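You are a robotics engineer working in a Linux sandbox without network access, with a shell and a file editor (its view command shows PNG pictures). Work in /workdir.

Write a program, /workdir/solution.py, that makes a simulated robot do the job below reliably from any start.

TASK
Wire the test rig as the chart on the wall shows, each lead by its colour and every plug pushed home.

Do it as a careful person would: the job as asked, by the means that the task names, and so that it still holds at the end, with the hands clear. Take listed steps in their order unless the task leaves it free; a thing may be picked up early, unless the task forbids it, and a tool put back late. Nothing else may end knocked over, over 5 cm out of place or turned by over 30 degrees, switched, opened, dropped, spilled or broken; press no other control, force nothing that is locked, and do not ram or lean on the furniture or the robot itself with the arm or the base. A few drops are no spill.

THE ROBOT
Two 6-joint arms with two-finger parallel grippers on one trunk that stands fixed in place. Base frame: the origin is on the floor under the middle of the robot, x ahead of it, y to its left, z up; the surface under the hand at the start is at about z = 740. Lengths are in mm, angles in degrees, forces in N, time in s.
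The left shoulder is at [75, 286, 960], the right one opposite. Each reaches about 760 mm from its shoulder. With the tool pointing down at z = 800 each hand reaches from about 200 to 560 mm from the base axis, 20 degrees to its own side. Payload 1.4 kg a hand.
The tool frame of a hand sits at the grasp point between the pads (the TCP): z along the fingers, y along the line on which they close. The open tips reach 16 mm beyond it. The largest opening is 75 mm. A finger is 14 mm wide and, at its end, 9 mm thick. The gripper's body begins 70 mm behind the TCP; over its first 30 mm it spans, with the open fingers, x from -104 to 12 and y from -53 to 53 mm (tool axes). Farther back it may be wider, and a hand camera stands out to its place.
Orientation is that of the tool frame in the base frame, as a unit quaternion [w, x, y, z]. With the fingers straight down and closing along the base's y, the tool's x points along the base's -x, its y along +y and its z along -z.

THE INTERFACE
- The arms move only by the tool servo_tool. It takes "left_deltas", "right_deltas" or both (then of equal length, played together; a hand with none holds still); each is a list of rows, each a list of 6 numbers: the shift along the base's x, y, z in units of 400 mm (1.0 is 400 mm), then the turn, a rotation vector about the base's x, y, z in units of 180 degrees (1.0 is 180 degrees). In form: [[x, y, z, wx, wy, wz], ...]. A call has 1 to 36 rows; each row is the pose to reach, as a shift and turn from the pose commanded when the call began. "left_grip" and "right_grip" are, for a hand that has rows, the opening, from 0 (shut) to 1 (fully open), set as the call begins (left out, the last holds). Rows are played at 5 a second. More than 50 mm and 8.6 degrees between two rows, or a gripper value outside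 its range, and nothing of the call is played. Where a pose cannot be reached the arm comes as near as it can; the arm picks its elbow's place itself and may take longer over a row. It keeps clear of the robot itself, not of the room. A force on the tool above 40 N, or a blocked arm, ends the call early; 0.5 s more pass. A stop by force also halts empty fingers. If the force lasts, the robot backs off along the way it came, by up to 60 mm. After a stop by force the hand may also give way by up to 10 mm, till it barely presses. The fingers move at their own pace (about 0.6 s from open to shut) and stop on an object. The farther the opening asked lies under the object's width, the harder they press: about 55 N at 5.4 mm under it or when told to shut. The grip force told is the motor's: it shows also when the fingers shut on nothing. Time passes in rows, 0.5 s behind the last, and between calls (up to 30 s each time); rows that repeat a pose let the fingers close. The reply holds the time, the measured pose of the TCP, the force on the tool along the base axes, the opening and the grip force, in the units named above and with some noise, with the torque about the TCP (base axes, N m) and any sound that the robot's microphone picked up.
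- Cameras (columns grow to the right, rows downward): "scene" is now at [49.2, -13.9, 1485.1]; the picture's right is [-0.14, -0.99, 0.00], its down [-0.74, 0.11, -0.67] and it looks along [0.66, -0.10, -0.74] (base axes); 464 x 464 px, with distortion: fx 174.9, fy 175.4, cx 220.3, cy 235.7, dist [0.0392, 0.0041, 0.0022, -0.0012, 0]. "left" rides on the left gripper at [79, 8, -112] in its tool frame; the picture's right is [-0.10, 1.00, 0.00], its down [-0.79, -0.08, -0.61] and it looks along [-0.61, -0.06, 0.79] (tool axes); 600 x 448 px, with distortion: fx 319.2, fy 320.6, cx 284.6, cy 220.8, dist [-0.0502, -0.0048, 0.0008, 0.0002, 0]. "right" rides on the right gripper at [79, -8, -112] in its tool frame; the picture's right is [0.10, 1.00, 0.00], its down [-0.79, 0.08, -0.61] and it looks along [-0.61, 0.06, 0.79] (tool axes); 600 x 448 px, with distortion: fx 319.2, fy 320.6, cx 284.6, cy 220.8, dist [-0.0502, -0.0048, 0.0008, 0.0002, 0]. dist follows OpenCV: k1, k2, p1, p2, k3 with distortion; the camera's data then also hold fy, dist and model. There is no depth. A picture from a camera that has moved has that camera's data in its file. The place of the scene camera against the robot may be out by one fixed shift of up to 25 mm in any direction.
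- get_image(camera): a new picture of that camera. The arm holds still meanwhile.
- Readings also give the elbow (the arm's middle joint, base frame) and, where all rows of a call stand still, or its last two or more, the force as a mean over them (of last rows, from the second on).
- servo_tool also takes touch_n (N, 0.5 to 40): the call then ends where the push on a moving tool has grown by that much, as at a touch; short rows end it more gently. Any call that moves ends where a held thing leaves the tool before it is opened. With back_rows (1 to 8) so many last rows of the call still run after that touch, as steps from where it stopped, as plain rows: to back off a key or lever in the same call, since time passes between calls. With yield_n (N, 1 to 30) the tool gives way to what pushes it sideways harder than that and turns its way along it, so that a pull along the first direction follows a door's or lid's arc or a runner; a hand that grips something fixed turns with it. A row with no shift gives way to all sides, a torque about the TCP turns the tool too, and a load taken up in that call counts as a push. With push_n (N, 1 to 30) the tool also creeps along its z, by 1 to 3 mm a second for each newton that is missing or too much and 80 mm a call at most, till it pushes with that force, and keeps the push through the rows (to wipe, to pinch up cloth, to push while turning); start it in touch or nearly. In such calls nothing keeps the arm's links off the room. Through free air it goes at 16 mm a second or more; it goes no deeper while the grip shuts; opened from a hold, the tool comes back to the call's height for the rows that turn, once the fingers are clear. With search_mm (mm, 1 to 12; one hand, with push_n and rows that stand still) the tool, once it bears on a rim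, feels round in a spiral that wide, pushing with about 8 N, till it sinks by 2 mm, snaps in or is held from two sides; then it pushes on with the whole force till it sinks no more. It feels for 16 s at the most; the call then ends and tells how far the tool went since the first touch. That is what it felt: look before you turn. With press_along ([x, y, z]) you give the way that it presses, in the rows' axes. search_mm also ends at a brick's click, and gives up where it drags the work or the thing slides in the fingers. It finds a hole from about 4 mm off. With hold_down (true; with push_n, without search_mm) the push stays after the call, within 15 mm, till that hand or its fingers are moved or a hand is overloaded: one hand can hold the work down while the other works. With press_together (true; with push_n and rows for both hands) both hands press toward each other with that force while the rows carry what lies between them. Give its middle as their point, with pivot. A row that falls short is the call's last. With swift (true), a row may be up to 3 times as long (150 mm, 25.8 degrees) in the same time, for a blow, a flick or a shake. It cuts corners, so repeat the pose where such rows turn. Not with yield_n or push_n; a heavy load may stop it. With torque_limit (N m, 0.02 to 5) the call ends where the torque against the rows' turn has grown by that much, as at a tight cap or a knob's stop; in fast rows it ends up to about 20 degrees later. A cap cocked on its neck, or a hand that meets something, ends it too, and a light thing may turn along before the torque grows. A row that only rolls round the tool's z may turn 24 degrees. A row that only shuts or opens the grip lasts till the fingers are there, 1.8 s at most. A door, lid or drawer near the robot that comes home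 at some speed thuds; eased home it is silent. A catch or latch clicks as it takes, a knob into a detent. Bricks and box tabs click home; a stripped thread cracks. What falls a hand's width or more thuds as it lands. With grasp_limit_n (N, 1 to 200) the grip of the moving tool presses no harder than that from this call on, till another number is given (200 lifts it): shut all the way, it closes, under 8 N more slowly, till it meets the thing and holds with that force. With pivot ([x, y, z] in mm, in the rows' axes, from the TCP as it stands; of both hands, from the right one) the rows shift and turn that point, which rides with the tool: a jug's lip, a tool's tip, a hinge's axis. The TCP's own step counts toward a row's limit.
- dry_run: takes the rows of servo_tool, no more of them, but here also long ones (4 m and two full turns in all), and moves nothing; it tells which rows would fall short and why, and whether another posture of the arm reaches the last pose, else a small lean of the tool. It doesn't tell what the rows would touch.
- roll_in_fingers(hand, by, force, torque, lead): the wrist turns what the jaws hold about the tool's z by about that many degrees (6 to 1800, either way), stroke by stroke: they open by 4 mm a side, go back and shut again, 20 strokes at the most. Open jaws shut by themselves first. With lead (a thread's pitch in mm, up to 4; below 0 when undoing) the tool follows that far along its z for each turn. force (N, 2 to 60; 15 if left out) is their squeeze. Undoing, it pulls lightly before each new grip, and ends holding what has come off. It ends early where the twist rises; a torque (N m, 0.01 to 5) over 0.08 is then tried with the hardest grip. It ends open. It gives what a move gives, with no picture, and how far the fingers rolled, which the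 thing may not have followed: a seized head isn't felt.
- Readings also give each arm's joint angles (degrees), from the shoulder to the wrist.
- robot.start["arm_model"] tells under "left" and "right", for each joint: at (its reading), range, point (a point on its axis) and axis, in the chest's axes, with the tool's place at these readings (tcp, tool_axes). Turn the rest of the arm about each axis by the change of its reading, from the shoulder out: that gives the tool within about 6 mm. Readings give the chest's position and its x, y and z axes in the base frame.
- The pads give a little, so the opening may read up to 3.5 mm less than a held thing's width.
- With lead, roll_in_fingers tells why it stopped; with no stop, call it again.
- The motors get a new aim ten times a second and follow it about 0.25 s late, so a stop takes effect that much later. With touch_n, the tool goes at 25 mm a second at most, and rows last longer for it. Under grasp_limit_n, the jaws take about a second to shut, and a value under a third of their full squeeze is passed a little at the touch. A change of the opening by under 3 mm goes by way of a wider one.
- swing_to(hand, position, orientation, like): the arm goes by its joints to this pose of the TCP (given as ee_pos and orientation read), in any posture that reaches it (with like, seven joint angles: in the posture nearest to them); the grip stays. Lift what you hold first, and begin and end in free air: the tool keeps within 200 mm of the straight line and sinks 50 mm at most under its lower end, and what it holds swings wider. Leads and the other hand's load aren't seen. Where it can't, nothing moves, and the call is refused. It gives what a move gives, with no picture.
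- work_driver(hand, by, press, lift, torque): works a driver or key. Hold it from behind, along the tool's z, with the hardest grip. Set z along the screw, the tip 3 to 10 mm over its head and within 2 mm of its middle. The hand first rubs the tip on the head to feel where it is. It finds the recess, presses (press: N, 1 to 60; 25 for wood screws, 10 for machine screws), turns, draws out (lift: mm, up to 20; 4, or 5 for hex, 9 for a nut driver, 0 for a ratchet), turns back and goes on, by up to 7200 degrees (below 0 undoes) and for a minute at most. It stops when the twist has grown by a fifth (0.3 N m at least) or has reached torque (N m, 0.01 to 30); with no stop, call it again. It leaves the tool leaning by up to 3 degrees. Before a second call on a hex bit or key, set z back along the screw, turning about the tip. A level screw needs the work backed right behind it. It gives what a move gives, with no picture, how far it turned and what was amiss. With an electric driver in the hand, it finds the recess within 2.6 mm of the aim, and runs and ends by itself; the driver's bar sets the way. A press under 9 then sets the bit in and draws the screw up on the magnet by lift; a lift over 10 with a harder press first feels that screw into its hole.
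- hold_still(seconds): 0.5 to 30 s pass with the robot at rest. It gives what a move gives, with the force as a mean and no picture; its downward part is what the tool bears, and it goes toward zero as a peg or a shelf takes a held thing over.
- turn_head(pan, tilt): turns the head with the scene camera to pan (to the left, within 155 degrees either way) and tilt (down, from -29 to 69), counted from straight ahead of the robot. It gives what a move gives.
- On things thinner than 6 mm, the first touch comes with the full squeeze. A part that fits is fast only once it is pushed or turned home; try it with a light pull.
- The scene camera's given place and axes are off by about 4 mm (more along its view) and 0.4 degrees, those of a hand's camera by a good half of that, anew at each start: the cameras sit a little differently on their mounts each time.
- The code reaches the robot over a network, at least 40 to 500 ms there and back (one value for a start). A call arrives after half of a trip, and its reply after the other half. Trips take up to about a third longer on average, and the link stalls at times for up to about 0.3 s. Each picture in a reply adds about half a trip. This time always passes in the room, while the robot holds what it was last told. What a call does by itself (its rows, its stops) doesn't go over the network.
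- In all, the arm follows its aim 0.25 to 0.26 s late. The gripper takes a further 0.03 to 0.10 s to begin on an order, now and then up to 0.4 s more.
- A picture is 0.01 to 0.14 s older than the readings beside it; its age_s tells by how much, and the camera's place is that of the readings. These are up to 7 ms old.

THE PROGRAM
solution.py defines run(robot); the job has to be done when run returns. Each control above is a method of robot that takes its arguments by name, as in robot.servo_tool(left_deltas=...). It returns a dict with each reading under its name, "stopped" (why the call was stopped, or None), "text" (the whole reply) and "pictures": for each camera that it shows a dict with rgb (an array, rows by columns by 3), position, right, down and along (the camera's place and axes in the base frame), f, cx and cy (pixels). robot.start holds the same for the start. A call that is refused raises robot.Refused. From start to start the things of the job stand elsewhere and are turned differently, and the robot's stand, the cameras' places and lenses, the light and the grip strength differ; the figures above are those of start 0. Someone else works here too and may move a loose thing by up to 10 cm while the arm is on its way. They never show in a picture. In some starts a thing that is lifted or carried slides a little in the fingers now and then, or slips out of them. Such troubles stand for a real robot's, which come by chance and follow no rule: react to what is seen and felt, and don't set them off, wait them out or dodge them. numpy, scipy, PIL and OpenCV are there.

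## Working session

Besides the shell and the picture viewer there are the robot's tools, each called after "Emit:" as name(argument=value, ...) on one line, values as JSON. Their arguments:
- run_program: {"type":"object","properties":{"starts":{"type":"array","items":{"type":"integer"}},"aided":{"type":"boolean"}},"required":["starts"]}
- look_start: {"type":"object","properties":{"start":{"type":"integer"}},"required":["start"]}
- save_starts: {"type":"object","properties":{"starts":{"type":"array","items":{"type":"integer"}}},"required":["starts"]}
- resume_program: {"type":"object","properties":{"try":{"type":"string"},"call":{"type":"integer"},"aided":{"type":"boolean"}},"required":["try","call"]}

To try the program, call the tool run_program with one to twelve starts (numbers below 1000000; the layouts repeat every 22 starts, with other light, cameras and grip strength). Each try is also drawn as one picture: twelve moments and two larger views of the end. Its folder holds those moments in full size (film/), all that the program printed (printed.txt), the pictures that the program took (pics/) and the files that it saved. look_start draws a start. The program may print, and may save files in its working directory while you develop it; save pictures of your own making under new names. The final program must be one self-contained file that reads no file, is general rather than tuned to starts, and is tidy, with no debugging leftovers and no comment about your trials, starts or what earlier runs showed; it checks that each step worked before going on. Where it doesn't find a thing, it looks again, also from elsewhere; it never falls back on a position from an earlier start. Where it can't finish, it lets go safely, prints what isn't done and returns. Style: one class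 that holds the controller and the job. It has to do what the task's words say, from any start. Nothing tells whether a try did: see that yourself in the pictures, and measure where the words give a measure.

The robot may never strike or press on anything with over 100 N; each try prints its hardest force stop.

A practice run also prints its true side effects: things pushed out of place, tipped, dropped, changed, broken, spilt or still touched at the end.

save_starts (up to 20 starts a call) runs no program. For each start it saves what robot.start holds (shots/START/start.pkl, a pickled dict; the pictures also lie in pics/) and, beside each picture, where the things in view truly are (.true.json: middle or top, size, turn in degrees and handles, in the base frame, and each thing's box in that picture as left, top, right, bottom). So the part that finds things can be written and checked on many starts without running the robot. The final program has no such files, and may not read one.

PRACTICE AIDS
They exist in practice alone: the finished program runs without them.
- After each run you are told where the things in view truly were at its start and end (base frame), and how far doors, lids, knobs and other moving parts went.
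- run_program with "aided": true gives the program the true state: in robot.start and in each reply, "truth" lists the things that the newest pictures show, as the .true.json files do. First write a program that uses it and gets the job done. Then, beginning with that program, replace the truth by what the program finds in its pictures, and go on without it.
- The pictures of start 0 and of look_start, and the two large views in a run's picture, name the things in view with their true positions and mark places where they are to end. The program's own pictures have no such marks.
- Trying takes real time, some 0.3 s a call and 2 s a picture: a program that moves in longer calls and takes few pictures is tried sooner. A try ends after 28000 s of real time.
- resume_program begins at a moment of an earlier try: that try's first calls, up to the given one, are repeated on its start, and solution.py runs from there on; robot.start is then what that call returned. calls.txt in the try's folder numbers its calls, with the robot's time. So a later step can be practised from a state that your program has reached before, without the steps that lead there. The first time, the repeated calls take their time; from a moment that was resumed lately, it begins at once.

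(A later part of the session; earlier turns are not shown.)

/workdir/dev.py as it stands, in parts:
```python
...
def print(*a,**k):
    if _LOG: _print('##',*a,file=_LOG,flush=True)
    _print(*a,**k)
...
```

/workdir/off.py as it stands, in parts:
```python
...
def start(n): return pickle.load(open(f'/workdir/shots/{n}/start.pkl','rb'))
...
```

```bash
cd /workdir && sed -n 431,846p part2.py
```

```text
                print("While leaning the hand:", trouble)
                continue
            plug, miss = self.close_in(arm, ahead @ hold, plug, colour, kind)
            if self.around(miss, kind, tolerance):
                self.shut_on(arm, plug.place, colour, kind)
                arm.held.place, self.loose[colour] = arm.held.place @ ahead, others
                return
            goal = pose(plug.place[:3, :3] @ np.clip(-0.8 * miss, -6, 6)) @ goals[-1]
            goals = [pose((0, 0, 6)) @ goal, goal]
        raise Trouble("the fingers did not get around the %s plug again" % colour)

    def tug(self, plug, colour, socket):
        """Draw a hidden, hemmed in or badly lying plug into the open by its lead, if there is a way."""
        end = np.r_[plug.place[:2, 3], REST_Z]
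        inward = np.sign(self.mate(colour, socket)[1] - socket[1])
        view = self.overlook(self.arm_near(end[1], socket[1]), end + (0, 60 * inward, 0))
        plan = view and self.plan_tug(view, colour, socket, end)
        self.note("tug", colour, f1(end[:2], 0), plan and (plan[0].hand, f1(plan[1][:2, 3], 0), round(heading(plan[1])), round(lean_of(plan[2])), f1(plan[3], 0)))  # dev
        if not plan:
            return False
        arm, place, hold, shifts = plan
        self.travel(arm, pose((0, 0, 30)) @ place @ hold, opening=LEAD_OPENING)
        view = self.look(arm)
        across = np.dstack(np.meshgrid(np.arange(-4.0, 5), np.arange(-14.0, 15), 0.0))
        seen = self.sample(self.likeness(view, colour), self.pixels(view, carry(place, across)))
        hidden = seen.sum() <= 15      # by the stand
        aside = 0.0 if hidden else np.average(across[..., 1], weights=seen)
        goal = place @ pose((0, aside, 0)) @ hold
        self.go(arm, goal, speed=50.0)
        self.grip(arm, 0.0, 6)
        self.note("  lead", round(seen.sum()), f1(difference(goal, place @ hold)[:3]), f1(difference(self.tool(arm), goal)[:3]), "width", arm.opening)  # dev
        if not 0.6 < arm.opening < 4.5:
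            raise Trouble("the fingers did not shut on the %s lead alone" % colour)
        self.go(arm, *[pose(shift) @ goal for shift in shifts], speed=100.0)
        self.note("  drawn", arm.opening)  # dev
        self.let_go(arm)
        self.back_off(arm, (0, 0, 35))
        plug.place = pose(shifts[-1]) @ plug.place
        return True

    # ----------------------------------------------------------- plugging in

    def tip(self, arm, socket):
        """Where the held plug's tip is, counted from the mouth of a socket."""
        place = self.tool(arm) @ arm.held.place
        return carry(place, (HALF_LENGTH + KINDS[socket[2]].tip, 0, 0)) - (0, socket[1], 0)

    def aim(self, arm, socket, depth, side=0.0, height=0.0):
        """The hand's pose that puts the held plug's tip here, counted from the mouth of a socket."""
        place = pose((depth, side, height)) @ self.home(socket, KINDS[socket[2]].tip)
        return place @ inverse(arm.held.place)

    def push(self, arm, socket, shift, forces):
        """Shift the hand as it is turned now, while it pushes the held plug toward a socket."""
        self.press(arm, pose(shift) @ self.tool(arm), np.array([0, socket[1], 0]), 10.0, forces)
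        self.note("  push", max(forces), f1(self.tip(arm, socket)), self.truth(arm.held.colour, socket))  # dev

    def line_up(self, arm, socket, side):
        """Measure the socket and the held plug, and set its tip lightly on the face just above the socket."""
        self.go(arm, self.aim(arm, socket, -28, 2 * SIDE[arm.hand], -7), speed=60.0)
        far = self.look(arm)
        if not (self.track_rig(arm, far, socket=socket) or self.track_rig(arm, far, (14, 9, 6, 4, 2, 2))):
            raise Trouble("the rig was lost from view")
        self.note("  rig", round(far.rig.share, 2), round(far.rig.matched), f1(far.start[1:3]), f1(far.rig.change))  # dev
        self.check_grip(arm)
        ready = (-5, side, 3)
        self.go(arm, self.aim(arm, socket, *ready), speed=50.0)
        near = self.look(arm)
        self.track_rig(arm, near, (3, 2, 2))
        self.note("  rig", round(near.rig.share, 2), round(near.rig.matched), f1(near.rig.change))  # dev
        if not (self.measure_held(arm, near, far) and 32 < lean_of(self.aim(arm, socket, 0)) < 64):
            raise Trouble("the %s plug does not sit right in the fingers" % arm.held.colour)
        if np.any(np.abs(self.tip(arm, socket) - ready) > (3.0, 3.5, 3.0)):
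            self.note("  again", f1(self.tip(arm, socket)))  # dev
            self.go(arm, self.aim(arm, socket, -14, side, 1), self.aim(arm, socket, *ready), speed=50.0)
            self.track_rig(arm, self.look(arm), (3, 2, 2))
        self.note("  before", f1(self.tip(arm, socket)))  # dev
        if np.linalg.norm(self.tip(arm, socket) - ready) > 12:
            raise Trouble("something holds the %s plug back" % arm.held.colour)
        self.trim(arm, socket, side, 1.0)
        depth, _, height = self.tip(arm, socket)
        self.push(arm, socket, (1 - depth, 0, 4.5 - height), (0.0, 0.0))
        self.trim(arm, socket, side, 0.4)
        self.note("  trimmed", f1(self.tip(arm, socket)), self.truth(arm.held.colour, socket))  # dev

    def trim(self, arm, socket, side, tolerance):
        """Take the tip sideways by the wrist's yaw joint alone, which moves most finely."""
        for _ in range(4):
            miss = side - self.tip(arm, socket)[1]
            if abs(miss) < tolerance:
                return
            turn = miss / self.levers(arm, np.array([0, socket[1], 0]))[1, WRIST_YAW]
            slack = np.sign(turn) * (arm.leads[int(turn > 0)] - (arm.aim - arm.link))
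            aim = arm.aim.copy()
            aim[WRIST_YAW] += turn + np.sign(turn) * max(slack[WRIST_YAW], 0.0)
            self.play(arm, np.linspace(arm.aim, aim, 5)[1:])

    def poke(self, arm, socket):
        """Press the tip on the face and advance. Gives how deep it is in the socket, None if it missed.

        As the soft wrist gives way to the advance, the tip slides down across the socket.
        """
        self.push(arm, socket, (0, 0, 0), (0.0, 3.5))
        touch, _, height = self.tip(arm, socket)
        caught = touch + CAUGHT - ramp(touch, 1.0, 2.0)      # a late touch may already be a little way inside
        for advance, level in ((max(11 - touch, 8), -1), (5, -3), (5, -4)):
            self.push(arm, socket, (advance, 0, level - height), (3.5, 3.5))
            depth, _, height = self.tip(arm, socket)
            if self.snapped or depth > caught or height < -2.0:
                break
        if height < -3.0 and not self.snapped:      # a hand that has sunk this low would cock the plug
            self.push(arm, socket, (0, 0, 0.5 - height), (3.5, 3.5))
            depth = self.tip(arm, socket)[0]
        return depth - min(touch, 1.0) if self.snapped or depth > caught else None

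    def push_home(self, arm, socket, depth):
        """Push a held plug that is this deep in a socket all the way in, and let go of it.

        False, with the plug still in the hand, if it neither snaps nor goes that far.
        One that slips out of the fingers may be stuck in the socket.
        """
        length, mouth = KINDS[socket[2]].tip, self.tip(arm, socket) - (depth, 0, 0)
        for force in (17.0, 24.0):
            forces = (3.5, *np.linspace(7.0, force, 4), force + 0.5, *np.linspace(force, 3.5, 4))
            try:
                self.push(arm, socket, (max(length + 2 - depth, 2.0), 0, 0), forces)
            except Trouble as trouble:
                print("While pushing:", trouble)
            depth, *aside = self.tip(arm, socket) - mouth
            missed = depth < 4.0 or np.linalg.norm(aside) > 4.5
            if self.snapped or missed or not self.has_plug(arm):
                break
        self.push(arm, socket, (0, 0, 0), (3.5, 0.0))
        if self.has_plug(arm) and not self.snapped and (missed or depth < length - 3.0):
            return False
        self.leave_plugged(arm, socket)
        return True

    def insert(self, arm, socket):
        """Bring the held plug to its socket and push it home."""
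        self.travel(arm, self.aim(arm, socket, -34, 3 * SIDE[arm.hand], -3))
        for side in (0.0, 0.0, 1.0, -1.0, 2.0, -2.0):
            self.check_grip(arm)
            self.snapped = False
            self.line_up(arm, socket, side)
            early = -self.tip(arm, socket)[0]
            if early > 3.5:      # the plug has touched too soon, so it sits farther ahead in the fingers
                arm.held.place = arm.held.place @ pose((early, 0, 0))
                continue
            depth = self.poke(arm, socket)
            if depth is not None and self.push_home(arm, socket, depth):
                return
        raise Trouble("the %s plug did not go into %s" % (arm.held.colour, socket[0]))

    def gap(self, view, socket):
        """How far the plug in a socket stands out from home. None if no plug is made out."""
        doubt = np.diag(np.array([3.0, 1.0, 1.0, 1.0, 1.5, 1.5]) ** 2)
        view.soft, fits = self.ratios(view.rgb) * np.float32([1.0, 1.0, 0.6]), []
        for gap in (0, 2, 4, 7, 10):
            place = inverse(view.camera) @ self.home(socket, gap)
            fits.append(self.fit(view, place, lambda p: self.plug_edges(view, socket[2], p), place,
                                 doubt, (6, 5, 4, 3), 0.7))
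        best = max(fits, key=lambda fit: fit.share)
        place = view.camera @ best.place
        cover = self.cover(view, self.plugged[socket], socket[2], place)
        self.note("  gap", socket[0], [(round(float(-HALF_LENGTH - (view.camera @ f.place)[0, 3]), 1), round(float(f.share), 2)) for f in fits], "cover", round(cover, 2), "rig", round(view.rig.share, 2), self.truth(self.plugged[socket], socket))  # dev
        self.last_gap = best.share, cover, place  # dev
        return -HALF_LENGTH - place[0, 3] if best.share > 0.4 and cover > 0.25 else None

    def side_views(self, socket):
        """Arms and poses for looking along the rig's face at a socket, best first."""
        for yaw, arm in itertools.product((80, 65, 45, 20), self.arms_for(socket)):
            for lean, side in itertools.product((0, 15, 28), (1, -1)):
                goal = tool_pose((-48, socket[1] + 12 * side, 60), yaw * side, lean)
                if self.has_room(arm, goal, 6.0):
                    yield arm, goal

    def inspect(self, socket):
        """Look at the plug in a socket, from more than one place if need be. Gives its gap."""
        for arm, goal in itertools.islice(self.side_views(socket), 3):
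            try:
                self.travel(arm, goal, opening=0.0)
                view = self.look(arm)
                gap = self.gap(view, socket) if self.track_rig(arm, view, sideways=True) else None
            except FAULTS as trouble:
                print("While looking at %s: %s" % (socket[0], trouble))
                continue
            self.note("  inspect", socket[0], f1(difference(goal, tool_pose((0, 0, 0)))[3:], 0), round(view.rig.share, 2), round(view.rig.matched), f1(view.rig.change))  # dev
            if gap is not None:
                return gap
        return None

    def take_plugged(self, socket, gap):
        """Take hold of a plug that is in its socket but not home. Gives the arm."""
        place, hold = self.home(socket, gap), self.hold(48)
        arm = max(self.arms_for(socket), key=lambda arm: self.posture(arm, place @ hold) is not None)
        self.travel(arm, pose((-10, 0, 28)) @ place @ hold, opening=self.opening_for(hold, socket[2]))
        self.track_rig(arm, self.look(arm))
        self.go(arm, place @ hold, speed=40.0)
        self.snapped = False
        try:
            self.shut_on(arm, place, self.plugged[socket], socket[2])
        finally:
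            if arm.opening < 6:
                del self.plugged[socket]
        return arm

    def push_again(self, socket, gap):
        arm = self.take_plugged(socket, gap)
        self.push(arm, socket, (0, 0, 0), (0.0, 3.5))
        if not self.push_home(arm, socket, KINDS[socket[2]].tip - gap):
            self.leave_plugged(arm, socket)

    def pull_out(self, socket, gap):
        """Draw a plug that will not go home out again, clear of any lead that it may have pinched."""
        arm = self.take_plugged(socket, gap)
        self.push(arm, socket, (-22, 0, 0), (0.0, -4.0, -2.0, 0.0))
        if self.tip(arm, socket)[0] > 0:
            self.leave_plugged(arm, socket)
        else:
            del self.plugged[socket]
            self.back_off(arm, (-65, 0, -12), 60.0)

    def leave_plugged(self, arm, socket):
        self.plugged[socket] = arm.held.colour
        if self.snapped:
            self.latched.add(socket)
        self.let_go(arm)
        self.back_off(arm, (-12, 0, 32), 80.0)

    # --------------------------------------------------------------- the job

    def fetch(self, colour, socket):
        """Get the plug for a socket into a hand, ready for plugging in. Gives that arm.

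        A plug that lies badly, or has given trouble where it lies, is first brought elsewhere.
        """
        tries, kind = self.failures[socket], socket[2]
        for step in range(6):
            plug = self.find_plug(colour, socket)
            tangled = step < 2 and tries % 4 < 2 and plug.hemmed * (1 + tries) > HEMMED
            if (tangled or plug.score == 0 or (step, tries % 4) == (0, 3)) and self.tug(plug, colour, socket):
                continue
            if plug.score == 0:
                raise Trouble("no loose %s plug was found" % colour)
            direct = (step, tries % 4) != (0, 2) and self.plan_insertion(plug.place, socket)
            plan = (*direct, plug.place, None) if direct else self.plan_turn(plug.place, colour, socket)
            if not plan:
                if self.tug(plug, colour, socket):
                    continue
                raise Trouble("the %s plug is out of reach" % colour)
            arm, hold, place, final = plan
            self.note("taking", colour, arm.hand, f1(difference(hold, tool_pose((0, 0, 0)))[3:], 0), "" if direct else ("to", f1(place[:2, 3], 0), round(heading(place)), final is not None))  # dev
            self.pick_up(arm, hold, plug, colour, kind)
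            if final is not None and not arm.held.on_edge:
                self.regrip(arm, place, final)
            if arm.held.on_edge:
                self.tip_over(arm, place, socket, (-1) ** step)
            elif direct or final is not None:
                return arm
            else:
                self.lay_down(arm, place)
        raise Trouble("the %s plug does not come to lie well" % colour)

    def connect(self, colour, socket):
        """Get a plug of this colour home in this socket: it has to be heard to snap and seen to sit close."""
        gap, tries = None, self.failures[socket]
        if socket in self.plugged or tries % 3 == 2:
            self.plugged[socket] = colour
            gap = self.inspect(socket)
        if gap is None:
            self.plugged.pop(socket, None)
            self.latched.discard(socket)
            self.insert(self.fetch(colour, socket), socket)
            gap = self.inspect(socket)
        if gap is not None and (gap > HOME_GAP or socket not in self.latched):
            self.push_again(socket, gap)
            gap = self.inspect(socket)
        if socket in self.latched:
            home = gap is None or gap < MOST_GAP
        else:
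            home = gap is not None and gap < HOME_GAP and tries > 2
        if not home:
            if gap is not None and tries % 2:
                self.pull_out(socket, gap)
            raise Trouble("the plug is not home")
        self.seated[socket] = max(HOME_GAP, (gap or 0.0) + 0.6)

    def put_away(self, arm, socket):
        """Lay the held plug on a free part of the mat, or else right where it is.

        One that has slid goes down tip first, so that the hand's camera stays off the mat.
        """
        now = self.tool(arm) @ arm.held.place
        if now[0, 3] > -50:
            self.back_off(arm, (-25, 0, 0), 40.0)
        pitch = max(lean_of(inverse(arm.held.place)) - 46, 0.0)
        dipped = pose((0, 0, 0.4 * pitch), (0, pitch, 0))
        places = self.resting_places(arm.held.colour, socket)[:40] if socket else []
        hand = dipped @ inverse(arm.held.place)
        free = (place for place in places if self.has_room(arm, place @ hand, 8.0, 12.0))
        here = pose((min(now[0, 3], -90), now[1, 3], REST_Z), (0, 0, heading(now)))
        self.lay_down(arm, next(free, here) @ dipped)

    def recover(self, socket=None):
        """Lay down what the working hand holds, and take the hand up."""
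        arm = self.busy
        try:
            if arm and arm.held and arm.opening > 6:
                self.put_away(arm, socket)
        except FAULTS as trouble:
            print("While laying a plug down:", trouble)
        try:
            if arm:
                if arm.held or arm.opening < 30:
                    self.let_go(arm)
                self.back_off(arm, (0, 0, np.clip(20 - self.tool(arm)[2, 3], 0, 50)))
        except FAULTS as trouble:
            print("While taking the hand up:", trouble)

    def get_arm_ready(self, arm):
        """Measure a hand's camera against its fingers, and then the arm against the rig."""
        side = SIDE[arm.hand]
        for x, y, z, lean in ((-200, 170, 150, 0), (-180, 260, 120, 10), (-150, 100, 120, 10)):
            self.travel(arm, tool_pose((x, y * side, z), 0, lean), opening=FULL_OPENING)
            if self.calibrate_mount(arm, self.look(arm)):
                break
        for x, y, z, lean in ((-150, 40, 150, 40), (-120, 20, 110, 40),
                              (-170, 70, 170, 45), (-110, 0, 90, 35)):
            self.travel(arm, tool_pose((x, y * side, z), 0, lean), opening=0.0)
            if self.find_rig_from_hand(arm, self.look(arm)):
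                return
        raise Trouble("the %s hand's camera did not find the hub" % arm.hand)

    def get_ready(self):
        for arm in self.arms.values():
            self.park(arm)
        self.find_rig_from_head()
        for arm in (self.arms["right"], self.arms["left"]):
            self.get_arm_ready(arm)
            self.study_chart(arm)
            self.survey(arm)
        if not self.leads:
            raise Trouble("the chart could not be read")
        self.note("base", f1(self.state[:4]), {c: [(f1(p.place[:2, 3], 0), round(heading(p.place)), f1([p.score, p.hemmed], 2)) for p in l] for c, l in self.loose.items()})  # dev

    def unfinished(self):
        return [(colour, socket) for colour, sockets in self.leads.items()
                for socket in sockets if socket not in self.seated]

    def rank(self, colour, socket):
        """Sorts the plugs into the order of the work.

        What has failed twice waits. The rest goes side by side and lead by lead: upper leads
        before those that they lie on, and so that no lead comes to hang over loose plugs.
        Of a lead's plugs the one that lies nearer to the rig or to the stand goes first.
        """
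        device, port = self.leads[colour]
        low, high = sorted((device[1], port[1]))
        others = [plug.place[:2, 3] for other in self.loose if other != colour for plug in self.loose[other]]
        below = sum(ramp(x, -170, -30) ** 2 for x, y in others if low - 25 < y < high + 25)
        own = self.loose.get(colour, [])
        plug = self.meant_for(own, colour, socket)
        x = plug.place[0, 3] if plug else -150.0
        cramped = max(x + 70, self.base()[0, 3] + STAND[0] + 60 - x, 0.0)
        return (self.failures[socket] // 2, -np.sign(device[1]), not {device, port} & set(self.seated),
                any(plug.hemmed > 1.6 * HEMMED for plug in own), round(below, 1),
                -np.mean([plug.place[0, 3] for plug in own] or [-400]), -cramped, socket is port)

    def wire(self):
        """Connect plug after plug. What fails is tried again later."""
        while True:
            due = [job for job in self.unfinished() if self.failures[job[1]] < MOST_TRIES]
            if not due:
                return
            colour, socket = min(due, key=lambda job: self.rank(*job))
            self.mark(colour, socket)  # dev
            try:
                self.connect(colour, socket)
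            except FAULTS as trouble:
                print("%s plug for %s: %s" % (colour, socket[0], trouble))
                self.failures[socket] += 1
                self.recover(socket)

    def check_all(self):
        """Look at all plugs once more, since a later lead may have tugged at an earlier one."""
        wary, self.popped = self.popped, False
        for socket in sorted(self.seated, key=lambda socket: socket[1]):
            gap = self.inspect(socket)
            if wary if gap is None else gap > self.seated[socket]:
                del self.seated[socket]

    def run(self):
        try:
            self.get_ready()
            self.wire()
            for _ in range(3):
                seated = len(self.seated)
                self.check_all()
                if len(self.seated) == seated:
                    break
                self.wire()
        except (*FAULTS, self.robot.Refused) as trouble:
            print("Stopped:", trouble)
            self.recover()
        try:
            if self.busy:
                self.park(self.busy)
        except FAULTS as trouble:
            print("While parking:", trouble)
        for colour, socket in self.unfinished():
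            print("Not done: the %s plug is not home in %s" % (colour, socket[0]))
        if not self.leads:
            print("Not done: no lead is wired")
        elif not self.unfinished():
            print("All plugs are home.")
```

```bash
cd /workdir && ls runs | tail -16 && ls runs/036_start1022 && cat runs/036_start1022/printed.txt && cat t4.py && cat mk.sh && cat s1.py && cat dev.py main_dev.py
```

```text
035_start127
035_start128
035_start131
036_start1012
036_start1014
036_start1016
036_start1018
036_start1020
036_start1022
036_start1024
036_start1026
036_start1028
036_start1030
036_start1032
037_start1022
038_start1022
calls.txt
film
film.png
pics
printed.txt
solution.py
green plug for SERVO: the green plug does not sit right in the fingers
purple plug for SOUND: the fingers did not shut on the purple plug alone
purple plug for SOUND: the fingers did not shut on the purple lead alone
white plug for USB: the white plug is out of reach
white plug for USB: the white plug is out of reach
white plug for USB: the white plug is out of reach
white plug for USB: the fingers did not shut on the white lead alone
white plug for USB: the white plug is out of reach
white plug for USB: the white plug is out of reach
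white plug for USB: the fingers did not shut on the white lead alone
white plug for USB: the white plug is out of reach
Not done: the white plug is not home in USB
# montage of a final run's pictures: t4.py RUN "[call numbers]" or "over:from:to" (the views from above)
import sys,glob,json,cv2,numpy as np,os
from tools import mont
run,sel=sys.argv[1:3]; F={int(os.path.basename(f).split('_')[0]):f for f in glob.glob(f'runs/{run}/pics/*.png')}
if sel.startswith('over'):
    _,a,b=sel.split(':'); sel=[k for k in sorted(F) if int(a)<=k<=int(b) and json.load(open(F[k][:-3]+'json'))['position'][2]>960]; print(sel)
else: sel=[k for k in eval(sel) if k in F]
ims=[]
for j in sel[:16]:
    i=cv2.imread(F[j]); i=np.ascontiguousarray((255*(i[::-1,::-1][:448]/255)**.7).astype(np.uint8)); cv2.putText(i,str(j),(5,30),0,1,(0,255,255),2); ims.append(i)
n=len(ims); cv2.imwrite('tmp/a.png',mont(ims,4 if n>9 else 3 if n>4 else 2,0.55 if n>9 else 0.7 if n>4 else 1))
#!/bin/bash
cd /workdir && cat part1.py part2.py dev.py main_dev.py > solution.py && python -c "import ast;ast.parse(open('solution.py').read())" && echo built
# one line for each attempt at a socket
import sys,re
for run in sys.argv[1:]:
    out=[]
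    for l in open(f'runs/{run}/log.txt'):
        if '=====' in l: p=l.split(); k=re.search(r'/ *(\d+)',l)[1]; out.append(f"{k}:{l.split('=====')[1].split()[1][:4]} ")
        elif not out: continue
        elif 'taking' in l and "'to'" in l: out[-1]+='T'
        elif ' tug ' in l: out[-1]+='G'
        elif 'trimmed' in l: out[-1]+='p'
        elif 'heard' in l: out[-1]+={'snap':'!','pop':'<POP>','thud':'<THUD>'}.get(l.split()[-1],'<%s>'%l.split('heard')[1].strip())
        elif 'push 17.5' in l: out[-1]+='h'
        elif 'push 24.5' in l: out[-1]+='H'
        elif l.startswith('##') and 'clock' not in l and 'Not done' not in l: out[-1]+=' {'+re.sub(r'.*?: ','',l.strip(),count=1)[:45].replace('the ','')+'}'
    print(run,' | '.join(out))


# ---- dev harness
import pickle as _pk, time as _time, traceback as _tb
class Rec:
    def __init__(s,robot): s._r=robot; s.start=robot.start; s.Refused=robot.Refused; s.log=[]; s.n=0; s.pics=0; s.last={}; s.keep('start',{},robot.start)
    def keep(s,n,k,r):
        r=dict(r); r['pictures']={c:dict(p,rgb=cv2.imencode('.png',np.ascontiguousarray(p['rgb']))[1].tobytes()) for c,p in r.get('pictures',{}).items()}
        s.log.append((n,k,r))
    def __getattr__(s,n):
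        f=getattr(s._r,n)
        def g(**k):
            r=f(**k); s.n+=1; s.pics+=n=='get_image'; s.keep(n,k,r); s.last=r
            if n=='servo_tool' and 'short' in r['text']: _print('   !!',[l for l in r['text'].split('\n') if 'short' in l],file=_LOG)
            return r
        return g
    def save(s):
        for i in range(0,len(s.log),150): _pk.dump(s.log[i:i+150],open(f'rec{i//150:02d}.pkl','wb'))
def f1(v,n=1): return '['+' '.join(f'{x:.{n}f}' for x in np.ravel(v))+']'
_LOG=None; _print=print
def _note(self,*a): _print(f'{getattr(self.robot,"n",0):4d}/{getattr(self.robot,"pics",0)-1:3d}',*a,file=_LOG,flush=True)
def print(*a,**k):
    if _LOG: _print('##',*a,file=_LOG,flush=True)
    _print(*a,**k)
def _truth(self,colour,socket):
    T=[t for t in getattr(self.robot,'last',{}).get('truth',[]) if t['name']==colour+' plug']
    if not T: return ''
    t=min(T,key=lambda t:np.linalg.norm(carry(self.base(),t['centre'])-(-13,socket[1],0)))
    return 'T'+f1(t['centre'],0)+f" {t['yaw']} {t['tilt']}"
def _snap(self):
    return _pk.dumps({k:v for k,v in self.__dict__.items() if k not in('robot','reply','rig_edges','hand_points','snaps','mat_view')})
def _mark(self,colour,socket):
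    self.note('=====',colour,socket[0],'clock',self.reply['clock'],'real',round(_time.time()-_T0))
    global _MARKS; _MARKS-=1
    if _MARKS<0: raise Trouble('dev limit')
_look=RigWiring.look
def _look2(self,arm):
    if hasattr(self.robot,'keep'): self.__dict__.setdefault('snaps',[]).append((self.robot.pics,_snap(self)))
    return _look(self,arm)
RigWiring.note=_note; RigWiring.truth=_truth; RigWiring.mark=_mark; RigWiring.look=_look2
def upgrade(w): pass
_T0=_time.time(); _MARKS=26
def run(robot):
    global _LOG; _LOG=open('log.txt','w')
    globals()['MOST_TRIES']=6
    rec=Rec(robot); w=RigWiring(rec)
    try: w.run()
    except Exception: _tb.print_exc(); print(_tb.format_exc())
    finally: rec.save(); _pk.dump(w.__dict__.get('snaps'),open('snaps.pkl','wb')); print('clock',w.reply['clock'],'calls',rec.n,'pics',rec.pics,'real',round(_time.time()-_T0))
```

```bash
cd /workdir && python t4.py 036_start1022 over:0:700; python -c "
import glob,os
print(len(glob.glob('runs/036_start1022/pics/*.png')))"; ls runs/036_start1022/film
```

```text
[0, 5, 7, 10, 12, 15, 17, 20, 22, 26, 29, 31, 34, 36, 39, 41, 44, 64, 94, 96, 124, 126, 159, 186, 189, 218, 250, 283, 310, 312, 323, 325, 376, 402, 436, 462, 479, 481, 491, 493, 509, 511, 588, 590, 606, 608, 618, 620, 622, 626, 628, 630, 641, 643, 647, 649, 658, 660, 662, 673, 675, 677, 679, 683, 685, 694, 696, 698]
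211
00_0s.png
01_35s.png
02_93s.png
03_141s.png
04_200s.png
05_289s.png
06_457s.png
07_627s.png
08_775s.png
09_909s.png
10_1132s.png
11_1280s.png
```

View /workdir/runs/036_start1022/film.png

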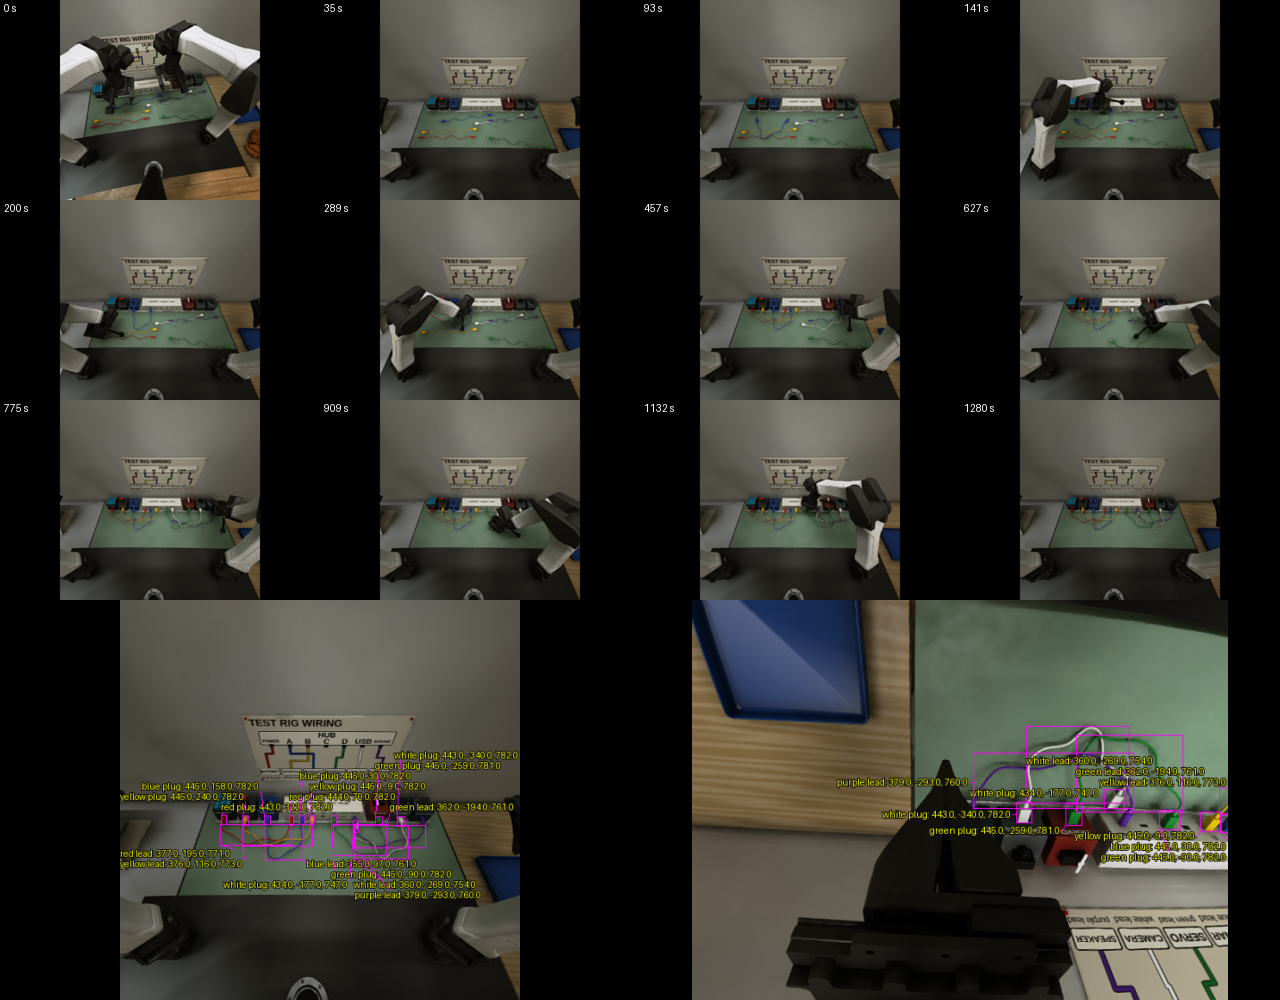

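```bash
cd /workdir && python t4.py 036_start1022 "[10,12,15,250,283,310,376,402,436,462,479,481,491,493,509,588]"
```

```text
(no output)
```

View /workdir/tmp/a.png

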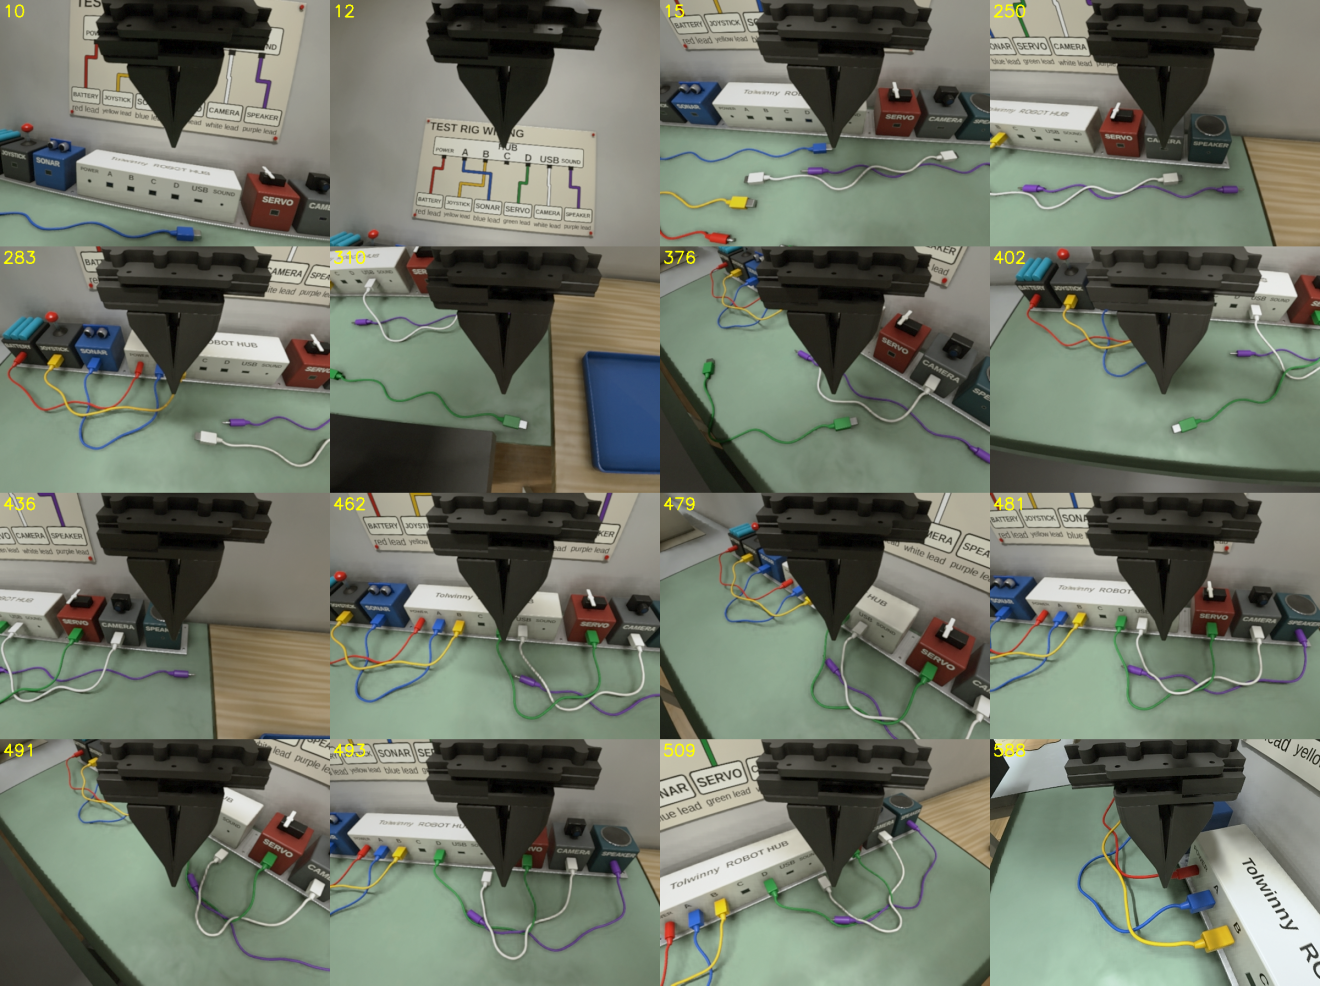

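```bash
cd /workdir && grep -l "pop" runs/*/log.txt | tr '\n' ' '; echo; grep -n "pop" runs/0[23]*/log.txt | head -30; sed -n 430,445p runs/036_start1022/calls.txt; cat runs/037_start1022/printed.txt runs/038_start1022/printed.txt; cat runs/038_start1022/solution.py
```

```text
runs/023_start10/log.txt 
runs/023_start10/log.txt:359: 541/163   heard pop
430 821.6 s servo_tool
431 821.7 s get_image
432 827.1 s servo_tool
433 827.2 s get_image
434 829.3 s servo_tool
435 831.3 s servo_tool
436 835.1 s servo_tool
437 836.6 s servo_tool
438 838.6 s servo_tool
439 840.2 s servo_tool
440 845.7 s servo_tool
441 845.8 s get_image
442 848.4 s servo_tool
443 848.5 s get_image
444 852.7 s servo_tool
445 852.8 s get_image
start [409.9, -170.1, 789.9] [-3.1, -0.7, 1.3] 1.3 None [[421.0, -166.0, 750.0], [443.0, -338.0, 782.0]]
down [408.3, -170.9, 778.7] [-2.0, 0.4, 3.5] 1.3 None [[421.0, -167.0, 749.0], [443.0, -338.0, 782.0]]
down [409.6, -170.7, 769.4] [-1.9, 0.3, 2.1] 1.3 None [[421.0, -168.0, 749.0], [443.0, -338.0, 782.0]]
down [416.9, -167.4, 765.0] [-2.1, 0.5, 4.7] 1.3 None [[422.0, -168.0, 746.0], [443.0, -338.0, 782.0]]
shut [417.0, -167.5, 765.1] [-2.7, 0.8, 4.4] 1.3 None [[422.0, -168.0, 746.0], [443.0, -338.0, 782.0]]
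open [417.6, -166.8, 765.0] [-1.0, 0.6, 4.2] 23.3 None [[422.0, -168.0, 746.0], [443.0, -338.0, 782.0]]
up [413.8, -169.2, 765.0] [1.9, 2.9, -5.8] 23.3 None [[420.0, -170.0, 746.0], [443.0, -338.0, 782.0]]
up [412.3, -170.0, 775.1] [1.8, 1.2, -3.0] 23.3 None [[419.0, -170.0, 746.0], [443.0, -338.0, 782.0]]
up [410.2, -171.1, 782.3] [0.0, 0.3, -3.1] 23.3 None [[419.0, -170.0, 746.0], [443.0, -338.0, 782.0]]
up [409.1, -172.0, 792.0] [0.8, 1.7, -2.9] 23.3 None [[419.0, -170.0, 746.0], [443.0, -338.0, 782.0]]
up [407.2, -173.1, 801.9] [-0.3, 0.6, -3.8] 23.3 None [[419.0, -170.0, 746.0], [443.0, -338.0, 782.0]]
up [407.0, -172.7, 899.7] [0.8, 0.3, -3.7] 23.3 None [[419.0, -170.0, 746.0], [443.0, -338.0, 782.0]]
start [374.3, -195.5, 783.4] [-0.9, 1.0, 2.0] 24.1 None [[443.0, -130.0, 781.0], [443.0, -339.0, 781.0]]
down [373.4, -196.0, 772.4] [2.8, 0.8, 0.9] 24.1 None [[443.0, -130.0, 781.0], [443.0, -339.0, 781.0]]
down [373.1, -196.8, 761.8] [-0.2, 0.1, 1.0] 24.1 None [[443.0, -130.0, 781.0], [443.0, -339.0, 781.0]]
down [372.8, -196.7, 755.5] [0.1, 0.2, 6.1] 24.1 None [[443.0, -130.0, 781.0], [443.0, -339.0, 781.0]]
shut [371.7, -196.8, 755.4] [-1.2, -0.1, 6.4] 1.4 None [[443.0, -130.0, 781.0], [443.0, -339.0, 781.0]]
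open [374.2, -196.0, 755.4] [0.1, -0.8, 5.3] 23.4 None [[443.0, -130.0, 781.0], [443.0, -339.0, 781.0]]
up [373.7, -196.8, 756.1] [2.7, 1.9, -1.5] 22.8 None [[443.0, -130.0, 781.0], [443.0, -339.0, 781.0]]
up [367.7, -198.5, 763.0] [2.1, 1.3, -2.2] 23.2 None [[443.0, -130.0, 781.0], [443.0, -339.0, 781.0]]
up [366.5, -199.2, 771.9] [2.3, 0.7, -3.1] 23.2 None [[443.0, -130.0, 781.0], [443.0, -339.0, 781.0]]
up [366.2, -198.7, 781.7] [1.1, 0.9, -3.4] 23.2 None [[443.0, -130.0, 781.0], [443.0, -339.0, 781.0]]
up [366.7, -198.6, 792.1] [0.6, 0.3, -2.7] 23.2 None [[443.0, -130.0, 781.0], [443.0, -339.0, 781.0]]
up [366.4, -198.7, 891.0] [0.5, -0.1, -2.5] 23.2 None [[443.0, -130.0, 781.0], [443.0, -339.0, 781.0]]
def run(robot):
    def show(tag,r):
        T=[(t['centre']) for t in r.get('truth',[]) if t['name']=='white plug']
        print(tag,r.get('right_ee_pos'),r.get('right_ft_force'),r.get('right_grip_width'),r.get('heard'),T)
    def z(a,n): return [[0,0,a*(i+1)/n/400,0,0,0] for i in range(n)]
    show('start',robot.hold_still(seconds=0.5))
    for i in range(3): show('down',robot.servo_tool(right_deltas=z(-10,2)))
    r=robot.servo_tool(right_deltas=z(0,6),right_grip=0.0); show('shut',r)
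    show('open',robot.servo_tool(right_deltas=z(0,4),right_grip=(max(r['right_grip_width'],11)+12.5)/75))
    for i in range(5): show('up',robot.servo_tool(right_deltas=z(10,1)))
    show('up',robot.servo_tool(right_deltas=z(100,5)))
```

```bash
cd /workdir && cat > solution.py <<'E'
def run(robot):
    def show(tag,r):
        T=[(t['centre']) for t in r.get('truth',[]) if t['name']=='white plug']
        print(tag,r.get('right_ee_pos'),r.get('right_ft_force'),r.get('right_grip_width'),r.get('heard'),T)
    def z(a,n): return [[0,0,a*(i+1)/n/400,0,0,0] for i in range(n)]
    show('start',robot.start); print(robot.start['text'][:600])
    show('still',robot.hold_still(seconds=0.5))
    show('open',robot.servo_tool(right_deltas=z(0,4),right_grip=23.5/75))
    show('up',robot.servo_tool(right_deltas=z(35,4)))
    show('up',robot.servo_tool(right_deltas=z(100,5)))
E
```

```text
(no output)
```

Emit:
resume_program(try="036_start1022", call=436, aided=true)

```text
start 1022: the program ran to its end; ended at 838 s after 4 calls; force stops 0; side effects: none; picture: runs/039_start1022/film.png
truly, at the start (base frame, mm): red lead middle [250.0, 184.0, 743.0]; red plug middle [248.0, 359.0, 746.0], turned 1.0 degrees; red plug middle [251.0, 9.0, 746.0], turned -179.0 degrees; yellow lead middle [292.0, 175.0, 743.0]; yellow plug middle [281.0, 350.0, 746.0], turned 4.0 degrees; yellow plug middle [304.0, -2.0, 746.0], turned -176.0 degrees; blue lead middle [391.0, 59.0, 743.0]; blue plug middle [364.0, 233.0, 746.0], turned 9.0 degrees; blue plug middle [418.0, -116.0, 746.0], turned -171.0 degrees; green lead middle [217.0, -279.0, 743.0]; green plug middle [245.0, -104.0, 746.0], turned -9.0 degrees; white lead middle [372.0, -187.0, 744.0]; white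 plug middle [347.0, -14.0, 746.0], turned 12.0 degrees; white plug middle [417.0, -356.0, 746.0], turned -168.0 degrees; purple lead middle [388.0, -287.0, 743.0]; purple plug middle [370.0, -111.0, 746.0], turned 6.0 degrees
truly, at the end (base frame, mm): red lead middle [378.0, 195.0, 770.0]; red plug middle [444.0, 322.0, 782.0], turned -89.0 degrees; red plug middle [444.0, 70.0, 782.0], turned -90.0 degrees; yellow lead middle [376.0, 116.0, 772.0]; yellow plug middle [445.0, 240.0, 782.0], turned -90.0 degrees; yellow plug middle [445.0, -9.0, 783.0], turned -91.0 degrees; blue lead middle [355.0, 97.0, 761.0]; blue plug middle [445.0, 158.0, 782.0], turned -90.0 degrees; blue plug middle [445.0, 31.0, 782.0], turned -91.0 degrees; green lead middle [359.0, -198.0, 767.0]; green plug middle [444.0, -91.0, 782.0], turned -85.0 degrees; green plug middle [445.0, -258.0, 783.0], turned -88.0 degrees; white lead middle [360.0, -240.0, 761.0]; white plug middle [441.0, -134.0, 782.0], turned -75.0 degrees; white plug middle [443.0, -339.0, 781.0], turned -93.0 degrees; purple lead middle [335.0, -331.0, 751.0]
start [318.8, -251.5, 763.8] [2.7, 4.2, 1.9] 1.6 None [[442.0, -135.0, 782.0], [443.0, -339.0, 781.0]]
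clock: 832.3
left_ee_pos: [256.5, 476.4, 1000.0]
left_orientation: [0.018, -0.016, 1.0, 0.007]
left_ft_force: [0.3, -0.7, 0.1]
left_mean force: [0.35, 0.01, 0.14]
left_torque: [0.02, 0.01, -0.02]
left_grip_width: 0.0
left_finger_force: 38.4
left_joint angles: [-36.8, 3.9, 0.0, 95.7, 78.2, 89.4, -34.9]
left_elbow: [90.5, 322.7, 1221.9]
right_ee_pos: [318.8, -251.5, 763.8]
right_orientation: [0.103, 0.679, 0.726, 0.012]
right_ft_force: [2.7, 4.2, 1.9]
right_mean force: [3.4, 4.86, 2.68]
right_torque: [0.0, -0.11, -0.1]
right_grip_width: 1.6
right_finger_force: 49.8
right_joint angles: [6.2, 14.2
still [318.4, -251.6, 763.7] [2.6, 5.3, 2.7] 1.6 None [[442.0, -135.0, 782.0], [443.0, -339.0, 781.0]]
open [325.9, -250.7, 765.0] [4.3, 5.0, 1.9] 22.9 None [[442.0, -135.0, 782.0], [443.0, -339.0, 781.0]]
up [321.4, -251.5, 795.7] [5.6, 3.4, -2.1] 22.9 None [[442.0, -135.0, 782.0], [443.0, -339.0, 781.0]]
up [269.4, -263.7, 881.1] [-0.5, 0.6, -1.8] 23.6 None [[441.0, -134.0, 782.0], [443.0, -339.0, 781.0]]
```

```bash
cd /workdir && cp final.py solution.py; sed -n 345,365p runs/023_start10/log.txt; cat off.py; grep -c " tug " runs/03[2-5]*/log.txt | grep -v ":0"
```

```text
 518/156 seen green [-238 330] []
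## green plug for D: no loose green plug was found
 520/156 ===== blue SONAR clock 1150.5 real 1432
 522/157 seen blue [-93 282] [('[-71 307]', 44, np.float64(0.92))]
 522/157 taking blue left [0 -45 0]
 524/158   hover [-67.0 312.0 -35.0] 47 0.82 0.7
 526/159   at 14 [-69.2 311.0 -35.7] 46 0.76 miss [0.2 3.0 12.1]
 528/160   at 0 [-69.2 311.0 -35.7] 46 None miss [-1.5 3.9 0.1]
 529/160   width 15.5 49.8
 532/161   rig 0.87 395 [0.0 0.0] [-1.7 -2.2 -0.3 -0.3 0.2 -0.5]
 534/162   rig 0.87 420 [-0.2 -0.3 0.2 0.0 0.0 -0.2]
 534/162   held 0.58 58 [0.0 -5.2 1.9]
 534/162   again [-12.4 34.0 -10.2]
 536/163   before [-13.1 33.5 -6.1]
 541/163   heard pop
 541/163   push 0.0 [1.0 11.2 4.0] T[428 168 794] -94.0 84
 543/163   trimmed [-2.4 0.1 3.7] T[425 159 794] -96.0 83
 544/163   push 3.5 [4.6 3.7 8.6] T[432 161 799] -95.0 85
 545/163   push 3.5 [7.7 3.5 -6.5] T[435 160 785] -95.0 84
 546/163   push 17.5 [14.7 3.1 -7.0] T[442 160 784] -96.0 84
 547/163   push 24.5 [15.3 3.5 -7.2] T[443 160 784] -95.0 84
import pickle, numpy as np, cv2, importlib, sys
np.set_printoptions(precision=2,suppress=True,linewidth=170)
class Fake:
    class Refused(Exception): pass
    def __init__(s,start): s.start=start
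def start(n): return pickle.load(open(f'/workdir/shots/{n}/start.pkl','rb'))
def record(run):
    import glob
    return [x for f in sorted(glob.glob(f'/workdir/runs/{run}/rec*.pkl')) for x in pickle.load(open(f,'rb'))]
def rec(run):
    L=record(run)
    for n,k,r in L:
        for p in r.get('pictures',{}).values():
            p['rgb']=cv2.imdecode(np.frombuffer(p['rgb'],np.uint8),1)
    return L
class Replay:
    """answers picture requests from a record, in order"""
    class Refused(Exception): pass
    def __init__(s,run):
        s.L=rec(run); s.start=s.L[0][2]; s.i=0
        s.pics=[i for i,(n,k,r) in enumerate(s.L) if n=='get_image']; s.k=0
    def turn_head(s,**k): pass
    def get_image(s,camera):
        i=s.pics[s.k]; s.k+=1; s.i=i
        assert s.L[i][1]['camera']==camera,(s.L[i][1],camera)
        return s.L[i][2]
    def sync(s,w,k=None):
        if k is not None: s.k=k
        i=s.pics[s.k]; c=s.L[i][1]['camera']
        for j in range(i,-1,-1):
            if 'left_ee_pos' in s.L[j][2]: w.reply=s.L[j][2]; break
        for a in w.arms.values(): w.take_reply(a,w.reply)
        return w.arms.get(c)
def bgr(view,g=0.7): return np.ascontiguousarray((255*(view.rgb/255)**g).astype(np.uint8)[:,:,::-1])
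def draw(w,view,pts=None,scale=2,flip=True,col=(0,255,255),im=None):
    if im is None: im=cv2.resize(bgr(view),None,fx=scale,fy=scale,interpolation=cv2.INTER_CUBIC)
    if pts is None: pts=w.rig_edges[:,:3]
    for u,v in w.pixels(view,pts):
        if abs(u)<2000 and abs(v)<2000: cv2.circle(im,(int((u+.5)*scale*8),int((v+.5)*scale*8)),6,col,-1,cv2.LINE_AA,3)
    return np.ascontiguousarray(im[::-1,::-1]) if flip else im
def load():
    g={}; exec(open('/workdir/part1.py').read()+open('/workdir/part2.py').read()+open('/workdir/dev.py').read(),g); return g
class Moment:
    """the controller as it was just before picture k of a run"""
    def __init__(s,run,g):
        s.L=record(run); s.snaps=dict(pickle.load(open(f'/workdir/runs/{run}/snaps.pkl','rb'))); s.g=g
        s.pics=[i for i,(n,k,r) in enumerate(s.L) if n=='get_image']; s.start=s.L[0][2]
    def reply(s,k):
        r=dict(s.L[s.pics[k]][2]); r['pictures']={c:dict(p,rgb=cv2.imdecode(np.frombuffer(p['rgb'],np.uint8),1)) for c,p in r['pictures'].items()}; return r
    def get_image(s,camera): s.last=s.reply(s.k); return s.last
    def at(s,k):
        if not hasattr(s,'w'): s.w=s.g['RigWiring'](Fake(s.start if 'arm_model' in s.start and 'left' in s.start['pictures'] else start(0)))
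        w=s.w; w.__dict__.update(pickle.loads(s.snaps[k])); s.k=k; old(w); w.robot=SimpleNamespace(get_image=s.get_image,last=s.reply(k))
        a=w.arms[s.L[s.pics[k]][1]['camera']]; return w,a,w.look(a)
from types import SimpleNamespace

def old(w):
    for a in w.arms.values():
        if not hasattr(a,'link'):
            a.link=a.q; st=w.state.copy(); w.state[a.lasting]-=w.offset(a,a.q)-st[a.lasting]-st[a.passing]
runs/032_start76/log.txt:1
runs/032_start77/log.txt:2
runs/032_start79/log.txt:2
runs/032_start80/log.txt:1
runs/032_start82/log.txt:1
runs/032_start85/log.txt:1
runs/032_start86/log.txt:3
runs/033_start69/log.txt:2
runs/033_start72/log.txt:2
runs/033_start74/log.txt:2
runs/033_start84/log.txt:1
runs/034_start101/log.txt:2
runs/034_start102/log.txt:1
runs/034_start104/log.txt:2
runs/034_start107/log.txt:1
runs/034_start108/log.txt:4
runs/034_start94/log.txt:2
runs/034_start96/log.txt:1
runs/034_start98/log.txt:1
runs/034_start99/log.txt:2
runs/035_start113/log.txt:1
runs/035_start118/log.txt:1
runs/035_start128/log.txt:1
```

```bash
cd /workdir && ls shots | head -50 | tr '\n' ' '; ls runs/036_start1022/pics | head -20; cat runs/036_start1022/pics/606_*.json; python t4.py 036_start1022 "[606,608,618,620,622,626,628,630,632,641,643,647,649,660,662,664]"
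```

```text
0 1 10 11 12 13 14 15 16 17 18 19 2 20 21 22 23 3 4 44 45 5 6 7 8 9 000_left.json
000_left.png
000_right.json
000_right.png
000_scene.json
000_scene.png
005_scene.json
005_scene.png
007_right.json
007_right.png
010_right.json
010_right.png
012_right.json
012_right.png
015_right.json
015_right.png
017_right.json
017_right.png
020_right.json
020_right.png
{"position": [216.2, -122.3, 1032.8], "right": [-0.0281, 0.9995, -0.0144], "down": [0.8268, 0.0313, 0.5615], "along": [0.5617, 0.0038, -0.8273], "f": 319.2, "cx": 284.6, "cy": 220.8, "fy": 320.6, "dist": [-0.0502, -0.0048, 0.0008, 0.0002, 0], "model": "radial", "age_s": 0.022}
```

Emit:
save_starts(starts=[1022])

```text
shots/1022: start.pkl, pics/000_scene.true.json, pics/000_right.true.json, pics/000_left.true.json
```

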